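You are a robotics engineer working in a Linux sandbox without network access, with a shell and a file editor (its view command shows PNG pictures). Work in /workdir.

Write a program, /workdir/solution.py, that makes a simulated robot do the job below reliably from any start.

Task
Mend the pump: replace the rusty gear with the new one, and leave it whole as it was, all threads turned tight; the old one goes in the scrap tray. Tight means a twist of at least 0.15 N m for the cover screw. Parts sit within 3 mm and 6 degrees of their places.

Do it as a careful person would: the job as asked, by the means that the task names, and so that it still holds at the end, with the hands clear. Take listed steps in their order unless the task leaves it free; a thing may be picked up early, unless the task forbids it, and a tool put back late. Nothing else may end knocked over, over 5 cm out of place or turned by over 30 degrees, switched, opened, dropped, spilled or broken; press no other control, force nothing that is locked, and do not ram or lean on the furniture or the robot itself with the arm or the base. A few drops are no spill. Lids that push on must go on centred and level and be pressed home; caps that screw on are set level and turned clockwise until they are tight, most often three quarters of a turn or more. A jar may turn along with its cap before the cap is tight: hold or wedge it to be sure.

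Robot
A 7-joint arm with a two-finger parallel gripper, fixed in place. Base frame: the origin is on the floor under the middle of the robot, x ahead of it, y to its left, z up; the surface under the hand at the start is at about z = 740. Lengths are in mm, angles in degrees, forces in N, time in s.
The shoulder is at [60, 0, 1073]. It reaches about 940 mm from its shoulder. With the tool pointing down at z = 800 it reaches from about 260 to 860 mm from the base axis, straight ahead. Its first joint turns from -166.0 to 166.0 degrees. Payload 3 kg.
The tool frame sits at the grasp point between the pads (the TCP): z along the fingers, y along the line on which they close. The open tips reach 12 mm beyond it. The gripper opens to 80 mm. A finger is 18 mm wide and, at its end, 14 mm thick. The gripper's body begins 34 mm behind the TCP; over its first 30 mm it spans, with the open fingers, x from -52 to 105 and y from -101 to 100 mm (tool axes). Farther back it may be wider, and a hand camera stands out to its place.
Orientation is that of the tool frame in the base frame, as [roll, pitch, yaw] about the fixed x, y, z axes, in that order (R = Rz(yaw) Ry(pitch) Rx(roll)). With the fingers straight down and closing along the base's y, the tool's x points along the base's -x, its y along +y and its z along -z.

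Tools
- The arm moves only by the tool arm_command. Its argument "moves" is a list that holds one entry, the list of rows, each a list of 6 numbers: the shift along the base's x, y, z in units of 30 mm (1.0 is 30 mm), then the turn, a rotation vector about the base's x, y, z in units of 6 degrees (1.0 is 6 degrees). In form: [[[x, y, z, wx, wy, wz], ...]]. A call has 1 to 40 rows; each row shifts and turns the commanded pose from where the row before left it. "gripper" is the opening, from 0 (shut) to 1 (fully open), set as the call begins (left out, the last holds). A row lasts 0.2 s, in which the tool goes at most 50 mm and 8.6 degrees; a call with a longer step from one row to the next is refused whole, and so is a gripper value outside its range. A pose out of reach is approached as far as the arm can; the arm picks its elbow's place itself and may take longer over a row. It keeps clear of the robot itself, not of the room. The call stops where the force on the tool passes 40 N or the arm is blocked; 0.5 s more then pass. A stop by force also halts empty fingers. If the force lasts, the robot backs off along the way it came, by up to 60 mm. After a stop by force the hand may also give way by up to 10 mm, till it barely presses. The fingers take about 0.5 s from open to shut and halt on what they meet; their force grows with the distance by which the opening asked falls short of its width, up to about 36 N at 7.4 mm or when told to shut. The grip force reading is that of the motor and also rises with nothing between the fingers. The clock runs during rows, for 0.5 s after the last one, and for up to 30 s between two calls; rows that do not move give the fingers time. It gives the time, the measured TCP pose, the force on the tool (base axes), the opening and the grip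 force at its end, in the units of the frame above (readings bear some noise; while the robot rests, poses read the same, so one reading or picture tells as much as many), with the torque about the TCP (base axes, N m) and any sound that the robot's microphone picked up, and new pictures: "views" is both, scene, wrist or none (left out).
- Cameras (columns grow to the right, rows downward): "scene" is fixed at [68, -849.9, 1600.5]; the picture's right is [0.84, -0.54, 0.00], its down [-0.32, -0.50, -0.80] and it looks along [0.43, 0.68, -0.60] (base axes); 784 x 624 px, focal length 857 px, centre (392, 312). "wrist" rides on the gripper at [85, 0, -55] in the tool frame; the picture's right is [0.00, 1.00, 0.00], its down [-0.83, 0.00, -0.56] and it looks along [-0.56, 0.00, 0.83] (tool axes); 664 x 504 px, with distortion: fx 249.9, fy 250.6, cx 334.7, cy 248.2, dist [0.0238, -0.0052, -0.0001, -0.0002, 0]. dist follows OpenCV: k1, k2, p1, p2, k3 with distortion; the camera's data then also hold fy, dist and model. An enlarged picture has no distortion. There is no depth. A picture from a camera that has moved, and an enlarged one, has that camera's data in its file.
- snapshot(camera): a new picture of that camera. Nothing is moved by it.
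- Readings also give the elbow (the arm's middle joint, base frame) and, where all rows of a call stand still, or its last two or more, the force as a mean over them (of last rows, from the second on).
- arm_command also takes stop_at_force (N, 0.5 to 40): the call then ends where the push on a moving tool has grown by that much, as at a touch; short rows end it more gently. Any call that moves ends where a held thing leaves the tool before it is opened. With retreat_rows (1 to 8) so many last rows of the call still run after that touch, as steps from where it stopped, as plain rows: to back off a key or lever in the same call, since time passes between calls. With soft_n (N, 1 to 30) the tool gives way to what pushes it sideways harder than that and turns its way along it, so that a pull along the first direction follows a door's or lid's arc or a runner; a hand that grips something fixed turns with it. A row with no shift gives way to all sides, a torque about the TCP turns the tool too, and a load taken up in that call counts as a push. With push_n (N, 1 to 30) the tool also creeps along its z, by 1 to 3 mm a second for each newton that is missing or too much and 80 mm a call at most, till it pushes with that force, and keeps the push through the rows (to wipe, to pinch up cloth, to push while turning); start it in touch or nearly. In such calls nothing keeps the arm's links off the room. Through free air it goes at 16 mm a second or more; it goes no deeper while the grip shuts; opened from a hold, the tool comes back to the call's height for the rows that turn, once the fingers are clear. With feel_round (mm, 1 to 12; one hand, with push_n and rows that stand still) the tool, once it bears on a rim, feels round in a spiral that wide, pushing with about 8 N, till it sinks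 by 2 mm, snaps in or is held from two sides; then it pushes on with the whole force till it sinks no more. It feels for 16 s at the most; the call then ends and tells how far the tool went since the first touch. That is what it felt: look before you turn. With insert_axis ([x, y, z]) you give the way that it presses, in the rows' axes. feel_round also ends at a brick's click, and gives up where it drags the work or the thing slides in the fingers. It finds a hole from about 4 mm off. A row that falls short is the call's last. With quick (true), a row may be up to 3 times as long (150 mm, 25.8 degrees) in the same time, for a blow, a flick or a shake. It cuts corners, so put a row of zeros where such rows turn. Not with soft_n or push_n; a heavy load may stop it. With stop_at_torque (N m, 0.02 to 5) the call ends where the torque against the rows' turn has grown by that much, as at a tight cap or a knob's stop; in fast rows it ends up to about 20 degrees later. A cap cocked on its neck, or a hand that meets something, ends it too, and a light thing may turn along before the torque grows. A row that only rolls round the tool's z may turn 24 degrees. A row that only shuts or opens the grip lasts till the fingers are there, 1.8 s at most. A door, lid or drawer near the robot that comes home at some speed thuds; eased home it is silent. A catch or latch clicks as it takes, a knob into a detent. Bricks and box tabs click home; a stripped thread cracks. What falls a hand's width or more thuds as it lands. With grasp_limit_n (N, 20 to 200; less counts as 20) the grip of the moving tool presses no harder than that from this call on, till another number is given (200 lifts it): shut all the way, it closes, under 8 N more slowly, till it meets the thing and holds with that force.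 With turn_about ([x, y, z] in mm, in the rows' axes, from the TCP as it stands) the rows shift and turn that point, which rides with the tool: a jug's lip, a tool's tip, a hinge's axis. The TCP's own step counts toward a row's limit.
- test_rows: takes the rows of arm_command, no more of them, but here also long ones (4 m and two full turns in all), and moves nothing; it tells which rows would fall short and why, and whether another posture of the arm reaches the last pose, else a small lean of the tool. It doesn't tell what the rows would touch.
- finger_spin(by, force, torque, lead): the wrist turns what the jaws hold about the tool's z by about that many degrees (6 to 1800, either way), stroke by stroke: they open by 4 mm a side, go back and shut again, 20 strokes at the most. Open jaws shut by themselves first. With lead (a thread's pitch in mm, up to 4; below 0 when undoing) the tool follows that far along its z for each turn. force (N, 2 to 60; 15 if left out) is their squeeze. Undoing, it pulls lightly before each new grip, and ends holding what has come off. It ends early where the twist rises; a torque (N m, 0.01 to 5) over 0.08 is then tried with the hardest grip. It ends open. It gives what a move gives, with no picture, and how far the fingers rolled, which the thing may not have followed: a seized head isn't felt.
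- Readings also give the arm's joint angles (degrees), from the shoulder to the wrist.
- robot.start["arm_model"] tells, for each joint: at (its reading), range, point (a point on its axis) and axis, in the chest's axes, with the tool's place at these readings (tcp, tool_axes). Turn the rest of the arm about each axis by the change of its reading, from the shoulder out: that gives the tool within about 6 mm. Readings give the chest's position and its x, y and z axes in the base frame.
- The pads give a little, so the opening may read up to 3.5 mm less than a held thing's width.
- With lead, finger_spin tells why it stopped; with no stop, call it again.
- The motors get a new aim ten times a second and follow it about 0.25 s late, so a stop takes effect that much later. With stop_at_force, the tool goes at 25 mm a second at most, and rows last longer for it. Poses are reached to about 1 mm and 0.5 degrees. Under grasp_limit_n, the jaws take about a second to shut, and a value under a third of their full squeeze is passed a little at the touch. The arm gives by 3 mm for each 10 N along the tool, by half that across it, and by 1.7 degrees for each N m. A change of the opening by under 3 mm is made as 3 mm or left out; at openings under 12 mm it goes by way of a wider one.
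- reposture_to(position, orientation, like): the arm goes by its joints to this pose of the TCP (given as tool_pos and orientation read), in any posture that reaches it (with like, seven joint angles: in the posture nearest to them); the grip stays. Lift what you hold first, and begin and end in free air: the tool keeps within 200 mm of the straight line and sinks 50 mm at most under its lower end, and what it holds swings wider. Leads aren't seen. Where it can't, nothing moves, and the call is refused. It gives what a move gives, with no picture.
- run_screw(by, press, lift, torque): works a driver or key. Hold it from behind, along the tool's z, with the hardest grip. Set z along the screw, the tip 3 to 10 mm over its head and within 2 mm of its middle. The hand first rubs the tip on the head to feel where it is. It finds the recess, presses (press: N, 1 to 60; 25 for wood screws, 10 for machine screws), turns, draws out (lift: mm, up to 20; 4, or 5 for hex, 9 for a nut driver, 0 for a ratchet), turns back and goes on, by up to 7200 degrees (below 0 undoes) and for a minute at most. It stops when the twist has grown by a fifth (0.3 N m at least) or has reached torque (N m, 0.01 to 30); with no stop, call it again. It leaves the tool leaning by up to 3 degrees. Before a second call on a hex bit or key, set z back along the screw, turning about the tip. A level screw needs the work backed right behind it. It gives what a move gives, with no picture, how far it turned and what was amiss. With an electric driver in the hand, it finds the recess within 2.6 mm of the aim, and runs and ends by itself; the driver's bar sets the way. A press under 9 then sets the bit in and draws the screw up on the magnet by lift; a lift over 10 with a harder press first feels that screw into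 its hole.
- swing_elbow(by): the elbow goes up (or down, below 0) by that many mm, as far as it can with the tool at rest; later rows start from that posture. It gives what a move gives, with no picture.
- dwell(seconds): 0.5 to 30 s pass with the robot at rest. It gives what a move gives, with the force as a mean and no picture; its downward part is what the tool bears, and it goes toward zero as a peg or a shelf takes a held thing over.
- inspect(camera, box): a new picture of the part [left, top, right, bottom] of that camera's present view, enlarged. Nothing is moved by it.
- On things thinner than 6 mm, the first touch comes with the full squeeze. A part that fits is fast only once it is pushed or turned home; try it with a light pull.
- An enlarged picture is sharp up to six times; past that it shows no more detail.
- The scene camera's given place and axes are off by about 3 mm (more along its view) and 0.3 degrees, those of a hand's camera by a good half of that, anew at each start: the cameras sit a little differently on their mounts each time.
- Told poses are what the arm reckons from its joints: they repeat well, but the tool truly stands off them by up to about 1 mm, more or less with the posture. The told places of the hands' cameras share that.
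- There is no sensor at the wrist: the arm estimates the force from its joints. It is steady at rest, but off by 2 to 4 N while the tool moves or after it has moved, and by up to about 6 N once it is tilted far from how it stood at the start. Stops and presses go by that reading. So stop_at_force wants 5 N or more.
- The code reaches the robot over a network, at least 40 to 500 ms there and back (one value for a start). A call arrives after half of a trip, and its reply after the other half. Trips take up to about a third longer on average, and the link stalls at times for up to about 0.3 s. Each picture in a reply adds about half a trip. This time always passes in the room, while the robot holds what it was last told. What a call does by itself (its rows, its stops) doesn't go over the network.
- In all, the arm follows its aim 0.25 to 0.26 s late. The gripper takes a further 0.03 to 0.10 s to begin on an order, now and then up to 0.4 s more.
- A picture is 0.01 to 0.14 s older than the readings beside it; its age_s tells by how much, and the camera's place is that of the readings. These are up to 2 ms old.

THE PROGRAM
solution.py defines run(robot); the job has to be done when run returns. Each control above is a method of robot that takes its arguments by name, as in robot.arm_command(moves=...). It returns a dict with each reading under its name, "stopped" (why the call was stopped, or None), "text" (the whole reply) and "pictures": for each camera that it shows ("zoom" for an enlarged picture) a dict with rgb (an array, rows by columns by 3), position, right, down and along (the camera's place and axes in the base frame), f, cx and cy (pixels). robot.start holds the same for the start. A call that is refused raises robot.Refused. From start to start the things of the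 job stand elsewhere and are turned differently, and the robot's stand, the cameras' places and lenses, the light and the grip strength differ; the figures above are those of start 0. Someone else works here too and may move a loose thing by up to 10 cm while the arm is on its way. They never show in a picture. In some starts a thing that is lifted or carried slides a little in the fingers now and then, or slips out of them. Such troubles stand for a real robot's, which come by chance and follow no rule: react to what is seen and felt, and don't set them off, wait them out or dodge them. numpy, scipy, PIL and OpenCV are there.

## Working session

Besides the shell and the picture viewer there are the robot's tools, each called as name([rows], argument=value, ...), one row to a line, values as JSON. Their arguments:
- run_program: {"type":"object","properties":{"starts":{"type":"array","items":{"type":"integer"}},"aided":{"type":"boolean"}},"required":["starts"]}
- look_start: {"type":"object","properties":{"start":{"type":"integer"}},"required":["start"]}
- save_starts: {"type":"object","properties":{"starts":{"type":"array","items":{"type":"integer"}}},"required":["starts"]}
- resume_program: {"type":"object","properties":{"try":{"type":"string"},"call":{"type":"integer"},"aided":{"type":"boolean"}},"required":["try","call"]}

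Start 0 reads:
time_s: 0.0
tool_pos: [484.6, 207.2, 998.2]
orientation: [-180.0, 0.0, -180.0]
ft_force: [0.0, 0.0, 0.0]
wrist_torque: [0.0, 0.0, 0.0]
finger_gap: 80.0
grasp_force: 0.1
joint angles: [22.7, -7.3, 3.3, 138.7, 0.6, 48.6, 25.6]
elbow: [96.0, 20.0, 1397.1]
chest position: [0.1, -0.1, 1073.0]
chest axes: [[1.0, 0.0004, 0.0], [-0.0004, 1.0, 0.0], [0.0, 0.0, 1.0]]
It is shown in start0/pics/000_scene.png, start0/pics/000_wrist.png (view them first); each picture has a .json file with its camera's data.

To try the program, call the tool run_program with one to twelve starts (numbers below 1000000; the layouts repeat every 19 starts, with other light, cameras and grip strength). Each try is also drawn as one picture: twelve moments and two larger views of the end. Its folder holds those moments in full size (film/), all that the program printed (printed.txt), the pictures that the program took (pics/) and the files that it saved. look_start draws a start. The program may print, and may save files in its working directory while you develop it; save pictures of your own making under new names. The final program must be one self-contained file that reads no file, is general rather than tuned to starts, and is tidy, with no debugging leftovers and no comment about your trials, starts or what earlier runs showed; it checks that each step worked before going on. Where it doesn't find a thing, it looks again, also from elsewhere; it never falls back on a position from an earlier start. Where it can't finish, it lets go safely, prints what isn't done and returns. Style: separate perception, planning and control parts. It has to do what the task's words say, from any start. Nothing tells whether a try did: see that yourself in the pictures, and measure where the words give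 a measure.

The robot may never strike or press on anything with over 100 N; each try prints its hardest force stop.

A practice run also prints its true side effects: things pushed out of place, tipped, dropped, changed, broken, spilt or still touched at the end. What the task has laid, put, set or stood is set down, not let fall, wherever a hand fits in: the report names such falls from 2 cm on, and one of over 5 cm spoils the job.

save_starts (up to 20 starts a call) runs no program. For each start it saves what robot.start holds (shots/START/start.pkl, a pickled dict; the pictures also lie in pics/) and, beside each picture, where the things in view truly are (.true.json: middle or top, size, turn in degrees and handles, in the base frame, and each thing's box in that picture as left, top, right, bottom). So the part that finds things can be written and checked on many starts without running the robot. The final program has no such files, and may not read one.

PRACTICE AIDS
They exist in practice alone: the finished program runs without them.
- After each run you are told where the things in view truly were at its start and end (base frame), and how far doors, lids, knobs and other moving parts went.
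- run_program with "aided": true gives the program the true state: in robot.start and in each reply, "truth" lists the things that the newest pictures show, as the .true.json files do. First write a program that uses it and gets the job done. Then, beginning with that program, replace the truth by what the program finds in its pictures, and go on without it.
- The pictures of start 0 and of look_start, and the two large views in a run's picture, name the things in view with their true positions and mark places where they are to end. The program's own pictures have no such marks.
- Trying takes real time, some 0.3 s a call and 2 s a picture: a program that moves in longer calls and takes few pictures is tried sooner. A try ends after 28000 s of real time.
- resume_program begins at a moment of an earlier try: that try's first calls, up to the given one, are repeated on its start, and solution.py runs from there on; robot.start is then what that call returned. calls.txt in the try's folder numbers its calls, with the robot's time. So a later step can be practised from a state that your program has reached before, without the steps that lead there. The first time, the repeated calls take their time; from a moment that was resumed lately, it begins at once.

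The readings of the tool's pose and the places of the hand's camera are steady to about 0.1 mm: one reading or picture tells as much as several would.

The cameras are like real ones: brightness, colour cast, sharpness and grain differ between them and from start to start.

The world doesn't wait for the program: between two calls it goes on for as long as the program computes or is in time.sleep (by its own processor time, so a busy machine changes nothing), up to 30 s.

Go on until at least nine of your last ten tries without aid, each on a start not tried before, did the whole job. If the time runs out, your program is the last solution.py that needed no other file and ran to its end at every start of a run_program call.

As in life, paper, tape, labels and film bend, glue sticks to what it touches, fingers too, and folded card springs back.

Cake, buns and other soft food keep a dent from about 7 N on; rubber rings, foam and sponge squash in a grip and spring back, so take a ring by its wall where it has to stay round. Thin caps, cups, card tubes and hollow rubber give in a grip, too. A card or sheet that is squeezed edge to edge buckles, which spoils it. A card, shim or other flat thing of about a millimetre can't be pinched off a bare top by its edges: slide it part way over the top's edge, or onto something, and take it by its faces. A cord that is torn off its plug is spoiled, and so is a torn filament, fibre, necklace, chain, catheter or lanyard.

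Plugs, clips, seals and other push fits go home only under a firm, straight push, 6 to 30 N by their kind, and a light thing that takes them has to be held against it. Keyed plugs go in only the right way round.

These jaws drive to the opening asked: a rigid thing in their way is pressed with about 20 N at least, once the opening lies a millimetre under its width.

```bash
cd /workdir; ls -laR . | head -50; cat start0/pics/*.json; nproc; free -g; python3 -V
```

```text
.:
total 16
drwxr-xr-x  4 agent agent 4096 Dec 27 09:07 .
drwxr-xr-x 22 root  root  4096 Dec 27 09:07 ..
drwxr-xr-x  2 agent agent 4096 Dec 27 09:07 pics
drwxr-xr-x  3 agent agent 4096 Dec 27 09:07 start0

./pics:
total 8
drwxr-xr-x 2 agent agent 4096 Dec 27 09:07 .
drwxr-xr-x 4 agent agent 4096 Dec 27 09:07 ..

./start0:
total 12
drwxr-xr-x 3 agent agent 4096 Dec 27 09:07 .
drwxr-xr-x 4 agent agent 4096 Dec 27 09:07 ..
drwxr-xr-x 2 agent agent 4096 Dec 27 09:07 pics

./start0/pics:
total 1120
drwxr-xr-x 2 agent agent   4096 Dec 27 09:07 .
drwxr-xr-x 3 agent agent   4096 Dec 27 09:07 ..
-rw-r--r-- 1 agent agent    195 Jan  1  1970 000_scene.json
-rw-r--r-- 1 agent agent 760469 Jan  1  1970 000_scene.png
-rw-r--r-- 1 agent agent    275 Jan  1  1970 000_wrist.json
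-rw-r--r-- 1 agent agent 367125 Jan  1  1970 000_wrist.png
{"position": [68.0, -849.9, 1600.5], "right": [0.844, -0.5364, 0.0], "down": [-0.3204, -0.5042, -0.8019], "along": [0.4301, 0.6768, -0.5974], "f": 857.2, "cx": 392.0, "cy": 312.0, "age_s": 0.086}{"position": [398.9, 206.7, 1053.5], "right": [-0.0004, 1.0, -0.0008], "down": [0.8261, 0.0009, 0.5636], "along": [0.5636, -0.0004, -0.8261], "f": 249.9, "cx": 334.7, "cy": 248.2, "fy": 250.6, "dist": [0.0238, -0.0052, -0.0001, -0.0002, 0], "model": "radial", "age_s": 0.032}2
               total        used        free      shared  buff/cache   available
Mem:               3           0           3           0           0           3
Swap:              0           0           0
Python 3.13.15
```

View /workdir/start0/pics/000_scene.png

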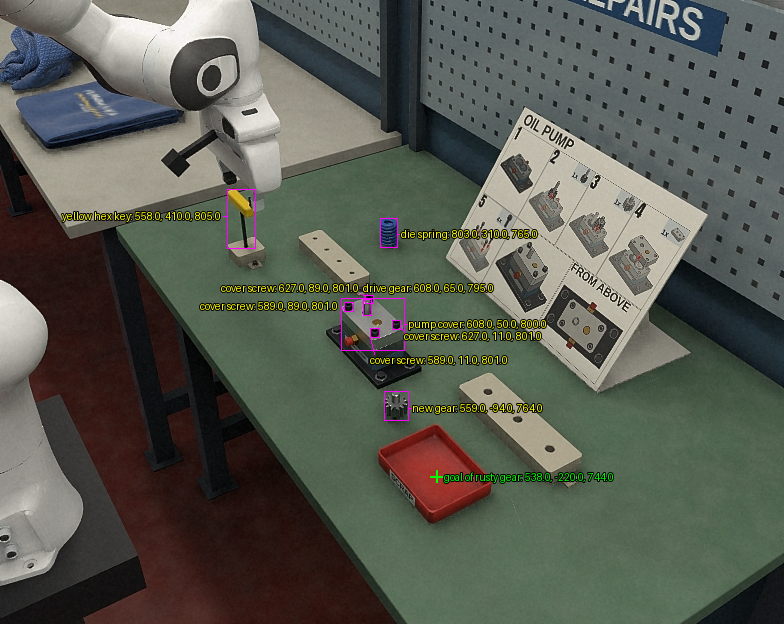

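View /workdir/start0/pics/000_wrist.png

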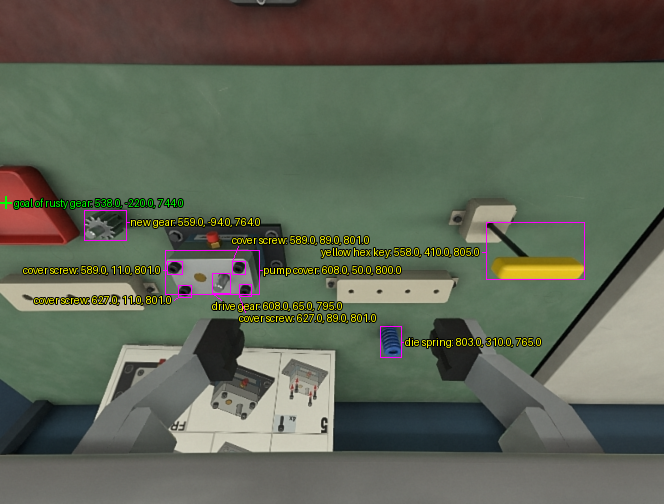

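save_starts(starts=[0,1,2,3,4,5,6,7,8,9,10,11,12,13,14,15,16,17,18])

```text
shots/0: start.pkl, pics/000_scene.true.json, pics/000_wrist.true.json
shots/1: start.pkl, pics/000_scene.true.json, pics/000_wrist.true.json
shots/2: start.pkl, pics/000_scene.true.json, pics/000_wrist.true.json
shots/3: start.pkl, pics/000_scene.true.json, pics/000_wrist.true.json
shots/4: start.pkl, pics/000_scene.true.json, pics/000_wrist.true.json
shots/5: start.pkl, pics/000_scene.true.json, pics/000_wrist.true.json
shots/6: start.pkl, pics/000_scene.true.json, pics/000_wrist.true.json
shots/7: start.pkl, pics/000_scene.true.json, pics/000_wrist.true.json
shots/8: start.pkl, pics/000_scene.true.json, pics/000_wrist.true.json
shots/9: start.pkl, pics/000_scene.true.json, pics/000_wrist.true.json
shots/10: start.pkl, pics/000_scene.true.json, pics/000_wrist.true.json
shots/11: start.pkl, pics/000_scene.true.json, pics/000_wrist.true.json
shots/12: start.pkl, pics/000_scene.true.json, pics/000_wrist.true.json
shots/13: start.pkl, pics/000_scene.true.json, pics/000_wrist.true.json
shots/14: start.pkl, pics/000_scene.true.json, pics/000_wrist.true.json
shots/15: start.pkl, pics/000_scene.true.json, pics/000_wrist.true.json
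shots/16: start.pkl, pics/000_scene.true.json, pics/000_wrist.true.json
shots/17: start.pkl, pics/000_scene.true.json, pics/000_wrist.true.json
shots/18: start.pkl, pics/000_scene.true.json, pics/000_wrist.true.json
```

```bash
cd /workdir; ls -R shots/0; cat shots/0/pics/000_scene.true.json; echo; cat shots/0/pics/000_wrist.true.json; python3 -c "
import pickle
d=pickle.load(open('shots/0/start.pkl','rb'))
for k,v in d.items():
    if k!='pictures': print(k,':',v)
for k,v in d['pictures'].items(): print(k,{a:(b if a!='rgb' else b.shape) for a,b in v.items()})
"; pip list 2>/dev/null
```

```text
shots/0:
pics
start.pkl

shots/0/pics:
000_scene.json
000_scene.png
000_scene.true.json
000_wrist.json
000_wrist.png
000_wrist.true.json
{"time_s": 0.0, "things": [{"name": "drive gear", "centre": [608.0, 65.0, 795.0], "size": [35.0, 35.0, 74.0], "yaw": -90.0, "tilt": 0, "foot_top_z": [758.0, 832.0], "box": [363, 299, 371, 315]}, {"name": "new gear", "centre": [559.0, -94.0, 764.0], "size": [35.0, 35.0, 48.0], "yaw": 97.0, "tilt": 0, "foot_top_z": [740.0, 788.0], "box": [384, 391, 408, 420]}, {"name": "pump cover", "centre": [608.0, 50.0, 800.0], "size": [100.0, 58.0, 21.0], "yaw": -90.0, "tilt": 0, "foot_top_z": [790.0, 811.0], "box": [341, 298, 404, 350]}, {"name": "cover screw", "centre": [589.0, 89.0, 801.0], "size": [13.0, 13.0, 33.0], "yaw": -90.0, "tilt": 0, "foot_top_z": [785.0, 818.0], "box": [344, 302, 353, 311]}, {"name": "cover screw", "centre": [627.0, 89.0, 801.0], "size": [13.0, 13.0, 33.0], "yaw": -90.0, "tilt": 0, "foot_top_z": [785.0, 818.0], "box": [365, 295, 373, 303]}, {"name": "cover screw", "centre": [589.0, 11.0, 801.0], "size": [13.0, 13.0, 33.0], "yaw": -90.0, "tilt": 0, "foot_top_z": [785.0, 818.0], "box": [370, 328, 379, 337]}, {"name": "cover screw",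 "centre": [627.0, 11.0, 801.0], "size": [13.0, 13.0, 33.0], "yaw": -90.0, "tilt": 0, "foot_top_z": [785.0, 818.0], "box": [392, 320, 400, 329]}, {"name": "pump scrap", "top": [538.0, -220.0, 744.0], "size": [124.0, 94.0], "yaw": -90.0}, {"name": "yellow hex key", "centre": [558.0, 410.0, 805.0], "size": [80.0, 18.0, 118.0], "yaw": -90.0, "tilt": 0, "foot_top_z": [746.0, 864.0], "box": [227, 189, 255, 248]}, {"name": "die spring", "centre": [803.0, 310.0, 765.0], "size": [32.0, 32.0, 50.0], "yaw": -84.0, "tilt": 0, "foot_top_z": [740.0, 790.0], "box": [380, 218, 397, 247]}]}
{"time_s": 0.0, "things": [{"name": "drive gear", "centre": [608.0, 65.0, 795.0], "size": [35.0, 35.0, 74.0], "yaw": -90.0, "tilt": 0, "foot_top_z": [758.0, 832.0], "box": [212, 273, 230, 293]}, {"name": "new gear", "centre": [559.0, -94.0, 764.0], "size": [35.0, 35.0, 48.0], "yaw": 97.0, "tilt": 0, "foot_top_z": [740.0, 788.0], "box": [84, 210, 126, 240]}, {"name": "pump cover", "centre": [608.0, 50.0, 800.0], "size": [100.0, 58.0, 21.0], "yaw": -90.0, "tilt": 0, "foot_top_z": [790.0, 811.0], "box": [165, 250, 259, 294]}, {"name": "cover screw", "centre": [589.0, 89.0, 801.0], "size": [13.0, 13.0, 33.0], "yaw": -90.0, "tilt": 0, "foot_top_z": [785.0, 818.0], "box": [232, 261, 245, 274]}, {"name": "cover screw", "centre": [627.0, 89.0, 801.0], "size": [13.0, 13.0, 33.0], "yaw": -90.0, "tilt": 0, "foot_top_z": [785.0, 818.0], "box": [239, 284, 251, 296]}, {"name": "cover screw", "centre": [589.0, 11.0, 801.0], "size": [13.0, 13.0, 33.0], "yaw": -90.0, "tilt": 0, "foot_top_z": [785.0, 818.0], "box": [167, 261, 182, 274]}, {"name": "cover screw", "centre": [627.0, 11.0, 801.0], "size": [13.0, 13.0, 33.0], "yaw": -90.0, "tilt": 0, "foot_top_z": [785.0, 818.0], "box": [178, 285, 191, 297]}, {"name": "pump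 scrap", "top": [538.0, -220.0, 744.0], "size": [124.0, 94.0], "yaw": -90.0}, {"name": "yellow hex key", "centre": [558.0, 410.0, 805.0], "size": [80.0, 18.0, 118.0], "yaw": -90.0, "tilt": 0, "foot_top_z": [746.0, 864.0], "box": [486, 222, 584, 279]}, {"name": "die spring", "centre": [803.0, 310.0, 765.0], "size": [32.0, 32.0, 50.0], "yaw": -84.0, "tilt": 0, "foot_top_z": [740.0, 790.0], "box": [380, 326, 401, 357]}]}stopped : None
text : time_s: 0.0
tool_pos: [484.6, 207.2, 998.2]
orientation: [-180.0, 0.0, -180.0]
ft_force: [0.0, 0.0, 0.0]
wrist_torque: [0.0, 0.0, 0.0]
finger_gap: 80.0
grasp_force: 0.1
joint angles: [22.7, -7.3, 3.3, 138.7, 0.6, 48.6, 25.6]
elbow: [96.0, 20.0, 1397.1]
chest position: [0.1, -0.1, 1073.0]
chest axes: [[1.0, 0.0004, 0.0], [-0.0004, 1.0, 0.0], [0.0, 0.0, 1.0]]
time_s : 0.0
tool_pos : [484.6, 207.2, 998.2]
orientation : [-180.0, 0.0, -180.0]
ft_force : [0.0, 0.0, 0.0]
wrist_torque : [0.0, 0.0, 0.0]
finger_gap : 80.0
grasp_force : 0.1
joint angles : [22.7, -7.3, 3.3, 138.7, 0.6, 48.6, 25.6]
elbow : [96.0, 20.0, 1397.1]
chest position : [0.1, -0.1, 1073.0]
chest axes : [[1.0, 0.0004, 0.0], [-0.0004, 1.0, 0.0], [0.0, 0.0, 1.0]]
arm_model : {'at': [22.71, -7.34, 3.25, 138.68, 0.57, 48.6, 25.57], 'range': [[-164.0, 164.0], [-99.0, 99.0], [-164.0, 164.0], [6.0, 174.0], [-164.0, 164.0], [-33.0, 179.0], [-209.0, 119.0]], 'point': [[60.0, 0.0, 0.0], [60.0, 0.0, 0.0], [22.7, -15.6, 313.4], [96.3, 20.3, 323.9], [405.2, 168.9, 132.2], [405.2, 168.9, 132.2], [484.6, 207.0, 25.3]], 'axis': [[0.0, 0.0, 1.0], [-0.3861, 0.9224, 0.0], [-0.1179, -0.0494, 0.9918], [-0.4374, 0.8992, -0.0072], [0.6772, 0.3241, -0.6606], [-0.4314, 0.9021, 0.0003], [0.0008, 0.0007, -1.0]], 'slides': [False, False, False, False, False, False, False], 'tcp': [484.7, 207.1, -74.7], 'tool_axes':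 [[-1.0, 0.0002, -0.0008], [0.0002, 1.0, 0.0007], [0.0008, 0.0007, -1.0]]}
scene {'position': array([  68. , -849.9, 1600.5]), 'right': array([ 0.844 , -0.5364,  0.    ]), 'down': array([-0.3204, -0.5042, -0.8019]), 'along': array([ 0.4301,  0.6768, -0.5974]), 'f': 857.2, 'cx': 392.0, 'cy': 312.0, 'age_s': 0.086, 'rgb': (624, 784, 3)}
wrist {'position': array([ 398.9,  206.7, 1053.5]), 'right': array([-4.e-04,  1.e+00, -8.e-04]), 'down': array([0.8261, 0.0009, 0.5636]), 'along': array([ 5.636e-01, -4.000e-04, -8.261e-01]), 'f': 249.9, 'cx': 334.7, 'cy': 248.2, 'fy': 250.6, 'dist': array([ 0.0238, -0.0052, -0.0001, -0.0002,  0.    ]), 'model': 'radial', 'age_s': 0.032, 'rgb': (504, 664, 3)}
```

```bash
cd /workdir; python3 -c "
import pickle,json
import numpy as np
for s in range(19):
    d=pickle.load(open(f'shots/{s}/start.pkl','rb'))
    print('==',s,d['tool_pos'],d['orientation'],d['chest position'],d['pictures']['scene']['position'],d['pictures']['scene']['f'],d['pictures']['wrist']['f'])
    t=json.load(open(f'shots/{s}/pics/000_scene.true.json'))
    for x in t['things']:
        print('   ',x['name'],x.get('centre',x.get('top')),x['size'],x['yaw'],x.get('foot_top_z'))
"
python3 -c "
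from PIL import Image
for k in range(4):
    W=Image.new('RGB',(784*3,624*2))
    for i in range(6):
        s=k*6+i
        if s<19: W.paste(Image.open(f'/workdir/shots/{s}/pics/000_scene.png'),((i%3)*784,(i//3)*624))
    W.save(f'/tmp/m{k}.png')
"
```

```text
== 0 [484.6, 207.2, 998.2] [-180.0, 0.0, -180.0] [0.1, -0.1, 1073.0] [  68.  -849.9 1600.5] 857.2 249.9
    drive gear [608.0, 65.0, 795.0] [35.0, 35.0, 74.0] -90.0 [758.0, 832.0]
    new gear [559.0, -94.0, 764.0] [35.0, 35.0, 48.0] 97.0 [740.0, 788.0]
    pump cover [608.0, 50.0, 800.0] [100.0, 58.0, 21.0] -90.0 [790.0, 811.0]
    cover screw [589.0, 89.0, 801.0] [13.0, 13.0, 33.0] -90.0 [785.0, 818.0]
    cover screw [627.0, 89.0, 801.0] [13.0, 13.0, 33.0] -90.0 [785.0, 818.0]
    cover screw [589.0, 11.0, 801.0] [13.0, 13.0, 33.0] -90.0 [785.0, 818.0]
    cover screw [627.0, 11.0, 801.0] [13.0, 13.0, 33.0] -90.0 [785.0, 818.0]
    pump scrap [538.0, -220.0, 744.0] [124.0, 94.0] -90.0 None
    yellow hex key [558.0, 410.0, 805.0] [80.0, 18.0, 118.0] -90.0 [746.0, 864.0]
    die spring [803.0, 310.0, 765.0] [32.0, 32.0, 50.0] -84.0 [740.0, 790.0]
== 1 [74.7, 417.5, 1078.7] [180.0, 0.0, 180.0] [-0.1, 0.1, 1073.1] [ 761.5 -400.4 1648.6] 857.2 249.9
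    drive gear [349.0, 582.0, 795.0] [35.0, 35.0, 74.0] -45.0 [758.0, 832.0]
    new gear [378.0, 445.0, 764.0] [35.0, 35.0, 48.0] -81.0 [740.0, 788.0]
    pump cover [359.0, 571.0, 800.0] [100.0, 58.0, 21.0] -45.0 [790.0, 811.0]
    cover screw [318.0, 585.0, 801.0] [13.0, 13.0, 33.0] -45.0 [785.0, 818.0]
    cover screw [345.0, 612.0, 801.0] [13.0, 13.0, 33.0] -45.0 [785.0, 818.0]
    cover screw [373.0, 530.0, 801.0] [13.0, 13.0, 33.0] -45.0 [785.0, 818.0]
    cover screw [400.0, 557.0, 801.0] [13.0, 13.0, 33.0] -45.0 [785.0, 818.0]
    pump scrap [501.0, 331.0, 744.0] [124.0, 94.0] -45.0 None
    yellow hex key [69.0, 791.0, 805.0] [80.0, 18.0, 118.0] -45.0 [746.0, 864.0]
== 2 [154.1, 459.0, 1090.6] [-180.0, 0.0, 179.9] [0.1, -0.1, 1072.9] [ 613.2   55.8 1581.9] 769.2 249.9
    drive gear [419.0, 582.0, 795.0] [35.0, 35.0, 74.0] -45.0 [758.0, 832.0]
    new gear [483.0, 670.0, 764.0] [35.0, 35.0, 48.0] -92.0 [740.0, 788.0]
    pump cover [430.0, 571.0, 800.0] [100.0, 58.0, 21.0] -45.0 [790.0, 811.0]
    cover screw [389.0, 585.0, 801.0] [13.0, 13.0, 33.0] -45.0 [785.0, 818.0]
    cover screw [416.0, 612.0, 801.0] [13.0, 13.0, 33.0] -45.0 [785.0, 818.0]
    cover screw [444.0, 530.0, 801.0] [13.0, 13.0, 33.0] -45.0 [785.0, 818.0]
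    cover screw [471.0, 557.0, 801.0] [13.0, 13.0, 33.0] -45.0 [785.0, 818.0]
    pump scrap [461.0, 426.0, 744.0] [124.0, 94.0] -145.0 None
    yellow hex key [140.0, 791.0, 805.0] [80.0, 18.0, 118.0] -45.0 [746.0, 864.0]
== 3 [455.3, 13.7, 1021.8] [180.0, 0.0, -180.0] [0.0, 0.1, 1072.8] [ -75.7  512.  1452.5] 854.3 249.9
    drive gear [419.0, 441.0, 795.0] [35.0, 35.0, 74.0] -45.0 [758.0, 832.0]
    new gear [539.0, 429.0, 764.0] [35.0, 35.0, 48.0] 62.0 [740.0, 788.0]
    pump cover [430.0, 430.0, 800.0] [100.0, 58.0, 21.0] -45.0 [790.0, 811.0]
    cover screw [389.0, 444.0, 801.0] [13.0, 13.0, 33.0] -45.0 [785.0, 818.0]
    cover screw [416.0, 471.0, 801.0] [13.0, 13.0, 33.0] -45.0 [785.0, 818.0]
    cover screw [444.0, 389.0, 801.0] [13.0, 13.0, 33.0] -45.0 [785.0, 818.0]
    cover screw [471.0, 416.0, 801.0] [13.0, 13.0, 33.0] -45.0 [785.0, 818.0]
    pump scrap [529.0, 280.0, 744.0] [124.0, 94.0] -133.0 None
    scrap tray [529.0, 280.0, 752.0] [130.0, 100.0, 25.0] -133.0 [740.0, 765.0]
== 4 [273.3, 395.3, 1042.9] [-179.8, -0.4, -179.7] [-0.1, 0.1, 1072.9] [ 650.8 -130.5 1813.2] 857.2 249.9
    drive gear [419.0, 653.0, 795.0] [35.0, 35.0, 74.0] -45.0 [758.0, 832.0]
    new gear [394.0, 568.0, 764.0] [35.0, 35.0, 48.0] -4.0 [740.0, 788.0]
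    pump cover [430.0, 642.0, 800.0] [100.0, 58.0, 21.0] -45.0 [790.0, 811.0]
    cover screw [389.0, 656.0, 801.0] [13.0, 13.0, 33.0] -45.0 [785.0, 818.0]
    cover screw [416.0, 683.0, 801.0] [13.0, 13.0, 33.0] -45.0 [785.0, 818.0]
    cover screw [444.0, 601.0, 801.0] [13.0, 13.0, 33.0] -45.0 [785.0, 818.0]
    cover screw [471.0, 628.0, 801.0] [13.0, 13.0, 33.0] -45.0 [785.0, 818.0]
    pump scrap [550.0, 491.0, 744.0] [124.0, 94.0] 150.0 None
    scrap tray [550.0, 491.0, 752.0] [130.0, 100.0, 25.0] 150.0 [740.0, 765.0]
== 5 [447.7, 74.4, 1074.0] [-179.9, 0.0, -179.9] [0.1, -0.2, 1073.0] [ 610.3  -77.2 1576. ] 857.2 249.9
    drive gear [419.0, 511.0, 795.0] [35.0, 35.0, 74.0] -45.0 [758.0, 832.0]
    new gear [576.0, 521.0, 764.0] [35.0, 35.0, 48.0] 10.0 [740.0, 788.0]
    pump cover [430.0, 501.0, 800.0] [100.0, 58.0, 21.0] -45.0 [790.0, 811.0]
    cover screw [389.0, 515.0, 801.0] [13.0, 13.0, 33.0] -45.0 [785.0, 818.0]
    cover screw [416.0, 542.0, 801.0] [13.0, 13.0, 33.0] -45.0 [785.0, 818.0]
    cover screw [444.0, 460.0, 801.0] [13.0, 13.0, 33.0] -45.0 [785.0, 818.0]
    cover screw [471.0, 486.0, 801.0] [13.0, 13.0, 33.0] -45.0 [785.0, 818.0]
    pump scrap [533.0, 355.0, 744.0] [124.0, 94.0] -134.0 None
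    scrap tray [533.0, 355.0, 752.0] [130.0, 100.0, 25.0] -134.0 [740.0, 765.0]
== 6 [348.8, 136.6, 1079.0] [180.0, 0.0, 180.0] [0.0, -0.1, 1073.2] [-196.3  770.8 1309.5] 839.7 249.9
    drive gear [349.0, 582.0, 795.0] [35.0, 35.0, 74.0] -45.0 [758.0, 832.0]
    new gear [432.0, 421.0, 764.0] [35.0, 35.0, 48.0] -54.0 [740.0, 788.0]
    pump cover [359.0, 571.0, 800.0] [100.0, 58.0, 21.0] -45.0 [790.0, 811.0]
    cover screw [318.0, 585.0, 801.0] [13.0, 13.0, 33.0] -45.0 [785.0, 818.0]
    cover screw [345.0, 612.0, 801.0] [13.0, 13.0, 33.0] -45.0 [785.0, 818.0]
    cover screw [373.0, 530.0, 801.0] [13.0, 13.0, 33.0] -45.0 [785.0, 818.0]
    cover screw [400.0, 557.0, 801.0] [13.0, 13.0, 33.0] -45.0 [785.0, 818.0]
    pump scrap [501.0, 331.0, 744.0] [124.0, 94.0] -45.0 None
    scrap tray [501.0, 331.0, 752.0] [130.0, 100.0, 25.0] -45.0 [740.0, 765.0]
== 7 [158.6, 454.2, 999.7] [-180.0, 0.0, 179.9] [0.0, 0.0, 1073.0] [ 494.6 -395.5 1690.3] 857.2 249.9
    drive gear [455.0, 547.0, 795.0] [35.0, 35.0, 74.0] -45.0 [758.0, 832.0]
    new gear [631.0, 531.0, 764.0] [35.0, 35.0, 48.0] 10.0 [740.0, 788.0]
    pump cover [465.0, 536.0, 800.0] [100.0, 58.0, 21.0] -45.0 [790.0, 811.0]
    cover screw [424.0, 550.0, 801.0] [13.0, 13.0, 33.0] -45.0 [785.0, 818.0]
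    cover screw [451.0, 577.0, 801.0] [13.0, 13.0, 33.0] -45.0 [785.0, 818.0]
    cover screw [479.0, 495.0, 801.0] [13.0, 13.0, 33.0] -45.0 [785.0, 818.0]
    cover screw [506.0, 522.0, 801.0] [13.0, 13.0, 33.0] -45.0 [785.0, 818.0]
    pump scrap [569.0, 382.0, 744.0] [124.0, 94.0] 115.0 None
    yellow hex key [175.0, 755.0, 805.0] [80.0, 18.0, 118.0] -45.0 [746.0, 864.0]
== 8 [473.5, 106.2, 1032.1] [180.0, 0.0, 180.0] [-0.2, 0.0, 1072.8] [-111.6  678.8 1374.4] 747.8 249.9
    drive gear [490.0, 582.0, 795.0] [35.0, 35.0, 74.0] -45.0 [758.0, 832.0]
    new gear [526.0, 651.0, 764.0] [35.0, 35.0, 48.0] -19.0 [740.0, 788.0]
    pump cover [501.0, 571.0, 800.0] [100.0, 58.0, 21.0] -45.0 [790.0, 811.0]
    cover screw [460.0, 585.0, 801.0] [13.0, 13.0, 33.0] -45.0 [785.0, 818.0]
    cover screw [486.0, 612.0, 801.0] [13.0, 13.0, 33.0] -45.0 [785.0, 818.0]
    cover screw [515.0, 530.0, 801.0] [13.0, 13.0, 33.0] -45.0 [785.0, 818.0]
    cover screw [542.0, 557.0, 801.0] [13.0, 13.0, 33.0] -45.0 [785.0, 818.0]
    pump scrap [609.0, 418.0, 744.0] [124.0, 94.0] 166.0 None
    scrap tray [609.0, 418.0, 752.0] [130.0, 100.0, 25.0] 166.0 [740.0, 765.0]
== 9 [195.1, 333.1, 1030.3] [-180.0, 0.0, -179.9] [-0.2, -0.0, 1072.9] [ 748.5 -159.2 1514.3] 787.4 249.9
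    drive gear [419.0, 441.0, 795.0] [35.0, 35.0, 74.0] -45.0 [758.0, 832.0]
    new gear [719.0, 327.0, 764.0] [35.0, 35.0, 48.0] -25.0 [740.0, 788.0]
    pump cover [430.0, 430.0, 800.0] [100.0, 58.0, 21.0] -45.0 [790.0, 811.0]
    cover screw [389.0, 444.0, 801.0] [13.0, 13.0, 33.0] -45.0 [785.0, 818.0]
    cover screw [416.0, 471.0, 801.0] [13.0, 13.0, 33.0] -45.0 [785.0, 818.0]
    cover screw [444.0, 389.0, 801.0] [13.0, 13.0, 33.0] -45.0 [785.0, 818.0]
    cover screw [471.0, 416.0, 801.0] [13.0, 13.0, 33.0] -45.0 [785.0, 818.0]
    pump scrap [571.0, 190.0, 744.0] [124.0, 94.0] -45.0 None
    yellow hex key [140.0, 649.0, 805.0] [80.0, 18.0, 118.0] -45.0 [746.0, 864.0]
== 10 [48.2, 509.1, 1022.7] [-180.0, 0.0, 180.0] [0.2, -0.1, 1073.0] [ -68.8  724.8 1573.1] 829.3 249.9
    drive gear [384.0, 617.0, 795.0] [35.0, 35.0, 74.0] -45.0 [758.0, 832.0]
    new gear [331.0, 520.0, 764.0] [35.0, 35.0, 48.0] -131.0 [740.0, 788.0]
    pump cover [395.0, 607.0, 800.0] [100.0, 58.0, 21.0] -45.0 [790.0, 811.0]
    cover screw [354.0, 621.0, 801.0] [13.0, 13.0, 33.0] -45.0 [785.0, 818.0]
    cover screw [380.0, 648.0, 801.0] [13.0, 13.0, 33.0] -45.0 [785.0, 818.0]
    cover screw [409.0, 566.0, 801.0] [13.0, 13.0, 33.0] -45.0 [785.0, 818.0]
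    cover screw [436.0, 593.0, 801.0] [13.0, 13.0, 33.0] -45.0 [785.0, 818.0]
    pump scrap [529.0, 443.0, 744.0] [124.0, 94.0] -137.0 None
    yellow hex key [105.0, 826.0, 805.0] [80.0, 18.0, 118.0] -45.0 [746.0, 864.0]
== 11 [159.8, 416.2, 1046.8] [-180.0, 0.0, -180.0] [-0.0, -0.2, 1072.9] [-652.4  474.6 1517.1] 857.2 249.9
    drive gear [278.0, 582.0, 795.0] [35.0, 35.0, 74.0] -45.0 [758.0, 832.0]
    new gear [351.0, 655.0, 764.0] [35.0, 35.0, 48.0] -37.0 [740.0, 788.0]
    pump cover [289.0, 571.0, 800.0] [100.0, 58.0, 21.0] -45.0 [790.0, 811.0]
    cover screw [247.0, 585.0, 801.0] [13.0, 13.0, 33.0] -45.0 [785.0, 818.0]
    cover screw [274.0, 612.0, 801.0] [13.0, 13.0, 33.0] -45.0 [785.0, 818.0]
    cover screw [303.0, 530.0, 801.0] [13.0, 13.0, 33.0] -45.0 [785.0, 818.0]
    cover screw [330.0, 557.0, 801.0] [13.0, 13.0, 33.0] -45.0 [785.0, 818.0]
    pump scrap [386.0, 410.0, 744.0] [124.0, 94.0] 176.0 None
    scrap tray [386.0, 410.0, 752.0] [130.0, 100.0, 25.0] 176.0 [740.0, 765.0]
== 12 [471.9, 111.9, 1022.2] [180.0, 0.0, -180.0] [0.0, 0.0, 1072.8] [  34.4  796.5 1432.7] 814.2 249.9
    drive gear [455.0, 547.0, 795.0] [35.0, 35.0, 74.0] -45.0 [758.0, 832.0]
    new gear [552.0, 586.0, 764.0] [35.0, 35.0, 48.0] -123.0 [740.0, 788.0]
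    pump cover [465.0, 536.0, 800.0] [100.0, 58.0, 21.0] -45.0 [790.0, 811.0]
    cover screw [424.0, 550.0, 801.0] [13.0, 13.0, 33.0] -45.0 [785.0, 818.0]
    cover screw [451.0, 577.0, 801.0] [13.0, 13.0, 33.0] -45.0 [785.0, 818.0]
    cover screw [479.0, 495.0, 801.0] [13.0, 13.0, 33.0] -45.0 [785.0, 818.0]
    cover screw [506.0, 522.0, 801.0] [13.0, 13.0, 33.0] -45.0 [785.0, 818.0]
    pump scrap [524.0, 392.0, 744.0] [124.0, 94.0] 113.0 None
    scrap tray [524.0, 392.0, 752.0] [130.0, 100.0, 25.0] 113.0 [740.0, 765.0]
== 13 [408.6, 178.9, 1046.5] [180.0, 0.0, -180.0] [-0.1, 0.0, 1072.9] [-268.5  210.2 1408.2] 857.2 249.9
    drive gear [278.0, 511.0, 795.0] [35.0, 35.0, 74.0] -45.0 [758.0, 832.0]
    new gear [455.0, 481.0, 764.0] [35.0, 35.0, 48.0] 171.0 [740.0, 788.0]
    pump cover [288.0, 501.0, 800.0] [100.0, 58.0, 21.0] -45.0 [790.0, 811.0]
    cover screw [247.0, 515.0, 801.0] [13.0, 13.0, 33.0] -45.0 [785.0, 818.0]
    cover screw [274.0, 542.0, 801.0] [13.0, 13.0, 33.0] -45.0 [785.0, 818.0]
    cover screw [303.0, 460.0, 801.0] [13.0, 13.0, 33.0] -45.0 [785.0, 818.0]
    cover screw [330.0, 486.0, 801.0] [13.0, 13.0, 33.0] -45.0 [785.0, 818.0]
    pump scrap [430.0, 260.0, 744.0] [124.0, 94.0] -45.0 None
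    scrap tray [430.0, 260.0, 752.0] [130.0, 100.0, 25.0] -45.0 [740.0, 765.0]
== 14 [340.9, 430.8, 1078.4] [180.0, 0.0, 179.9] [0.0, 0.0, 1072.9] [ -45.6  686.7 1575.5] 820.3 249.9
    drive gear [313.0, 617.0, 795.0] [35.0, 35.0, 74.0] -45.0 [758.0, 832.0]
    new gear [384.0, 694.0, 764.0] [35.0, 35.0, 48.0] -133.0 [740.0, 788.0]
    pump cover [324.0, 607.0, 800.0] [100.0, 58.0, 21.0] -45.0 [790.0, 811.0]
    cover screw [283.0, 621.0, 801.0] [13.0, 13.0, 33.0] -45.0 [785.0, 818.0]
    cover screw [310.0, 648.0, 801.0] [13.0, 13.0, 33.0] -45.0 [785.0, 818.0]
    cover screw [338.0, 566.0, 801.0] [13.0, 13.0, 33.0] -45.0 [785.0, 818.0]
    cover screw [365.0, 593.0, 801.0] [13.0, 13.0, 33.0] -45.0 [785.0, 818.0]
    pump scrap [465.0, 366.0, 744.0] [124.0, 94.0] -45.0 None
    scrap tray [465.0, 366.0, 752.0] [130.0, 100.0, 25.0] -45.0 [740.0, 765.0]
    leaflet [557.0, 727.0, 873.0] [420.0, 193.0, 265.0] -48.0 [740.0, 1005.0]
== 15 [394.2, 282.5, 1097.5] [-180.0, 0.0, 180.0] [0.1, 0.1, 1072.8] [ 380.3  664.9 1368.8] 857.2 249.9
    drive gear [608.0, 65.0, 795.0] [35.0, 35.0, 74.0] -90.0 [758.0, 832.0]
    new gear [738.0, -167.0, 764.0] [35.0, 35.0, 48.0] -43.0 [740.0, 788.0]
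    pump cover [608.0, 50.0, 800.0] [100.0, 58.0, 21.0] -90.0 [790.0, 811.0]
    cover screw [589.0, 89.0, 801.0] [13.0, 13.0, 33.0] -90.0 [785.0, 818.0]
    cover screw [627.0, 89.0, 801.0] [13.0, 13.0, 33.0] -90.0 [785.0, 818.0]
    cover screw [589.0, 11.0, 801.0] [13.0, 13.0, 33.0] -90.0 [785.0, 818.0]
    cover screw [627.0, 11.0, 801.0] [13.0, 13.0, 33.0] -90.0 [785.0, 818.0]
    pump scrap [538.0, -220.0, 744.0] [124.0, 94.0] -90.0 None
    yellow hex key [558.0, 410.0, 805.0] [80.0, 18.0, 118.0] -90.0 [746.0, 864.0]
== 16 [371.5, 312.1, 1066.4] [-180.0, 0.0, -180.0] [0.1, 0.2, 1073.1] [-125.8  455.7 1410.9] 761.1 249.9
    drive gear [455.0, 476.0, 795.0] [35.0, 35.0, 74.0] -45.0 [758.0, 832.0]
    new gear [585.0, 352.0, 764.0] [35.0, 35.0, 48.0] 176.0 [740.0, 788.0]
    pump cover [465.0, 465.0, 800.0] [100.0, 58.0, 21.0] -45.0 [790.0, 811.0]
    cover screw [424.0, 479.0, 801.0] [13.0, 13.0, 33.0] -45.0 [785.0, 818.0]
    cover screw [451.0, 506.0, 801.0] [13.0, 13.0, 33.0] -45.0 [785.0, 818.0]
    cover screw [479.0, 424.0, 801.0] [13.0, 13.0, 33.0] -45.0 [785.0, 818.0]
    cover screw [506.0, 451.0, 801.0] [13.0, 13.0, 33.0] -45.0 [785.0, 818.0]
    pump scrap [607.0, 225.0, 744.0] [124.0, 94.0] -45.0 None
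    scrap tray [607.0, 225.0, 752.0] [130.0, 100.0, 25.0] -45.0 [740.0, 765.0]
== 17 [238.9, 402.5, 996.0] [180.0, 0.0, 179.9] [0.1, 0.0, 1073.2] [ 718.5 -290.1 1349.4] 802.7 249.9
    drive gear [419.0, 441.0, 795.0] [35.0, 35.0, 74.0] -45.0 [758.0, 832.0]
    new gear [337.0, 453.0, 764.0] [35.0, 35.0, 48.0] 50.0 [740.0, 788.0]
    pump cover [430.0, 430.0, 800.0] [100.0, 58.0, 21.0] -45.0 [790.0, 811.0]
    cover screw [389.0, 444.0, 801.0] [13.0, 13.0, 33.0] -45.0 [785.0, 818.0]
    cover screw [416.0, 471.0, 801.0] [13.0, 13.0, 33.0] -45.0 [785.0, 818.0]
    cover screw [444.0, 389.0, 801.0] [13.0, 13.0, 33.0] -45.0 [785.0, 818.0]
    cover screw [471.0, 416.0, 801.0] [13.0, 13.0, 33.0] -45.0 [785.0, 818.0]
    pump scrap [499.0, 279.0, 744.0] [124.0, 94.0] 102.0 None
    yellow hex key [140.0, 649.0, 805.0] [80.0, 18.0, 118.0] -45.0 [746.0, 864.0]
    scrap tray [499.0, 279.0, 752.0] [130.0, 100.0, 25.0] 102.0 [740.0, 765.0]
    die spring [384.0, 752.0, 765.0] [32.0, 32.0, 50.0] -39.0 [740.0, 790.0]
== 18 [50.0, 507.2, 1027.5] [180.0, 0.2, -179.7] [0.0, -0.1, 1073.0] [ 415.5  -99.8 1420.2] 855.2 249.9
    drive gear [419.0, 653.0, 795.0] [35.0, 35.0, 74.0] -45.0 [758.0, 832.0]
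    new gear [408.0, 534.0, 764.0] [35.0, 35.0, 48.0] 38.0 [740.0, 788.0]
    pump cover [430.0, 642.0, 800.0] [100.0, 58.0, 21.0] -45.0 [790.0, 811.0]
    cover screw [389.0, 656.0, 801.0] [13.0, 13.0, 33.0] -45.0 [785.0, 818.0]
    cover screw [416.0, 683.0, 801.0] [13.0, 13.0, 33.0] -45.0 [785.0, 818.0]
    cover screw [444.0, 601.0, 801.0] [13.0, 13.0, 33.0] -45.0 [785.0, 818.0]
    cover screw [471.0, 628.0, 801.0] [13.0, 13.0, 33.0] -45.0 [785.0, 818.0]
    pump scrap [520.0, 502.0, 744.0] [124.0, 94.0] 134.0 None
    yellow hex key [140.0, 861.0, 805.0] [80.0, 18.0, 118.0] -45.0 [746.0, 864.0]
```

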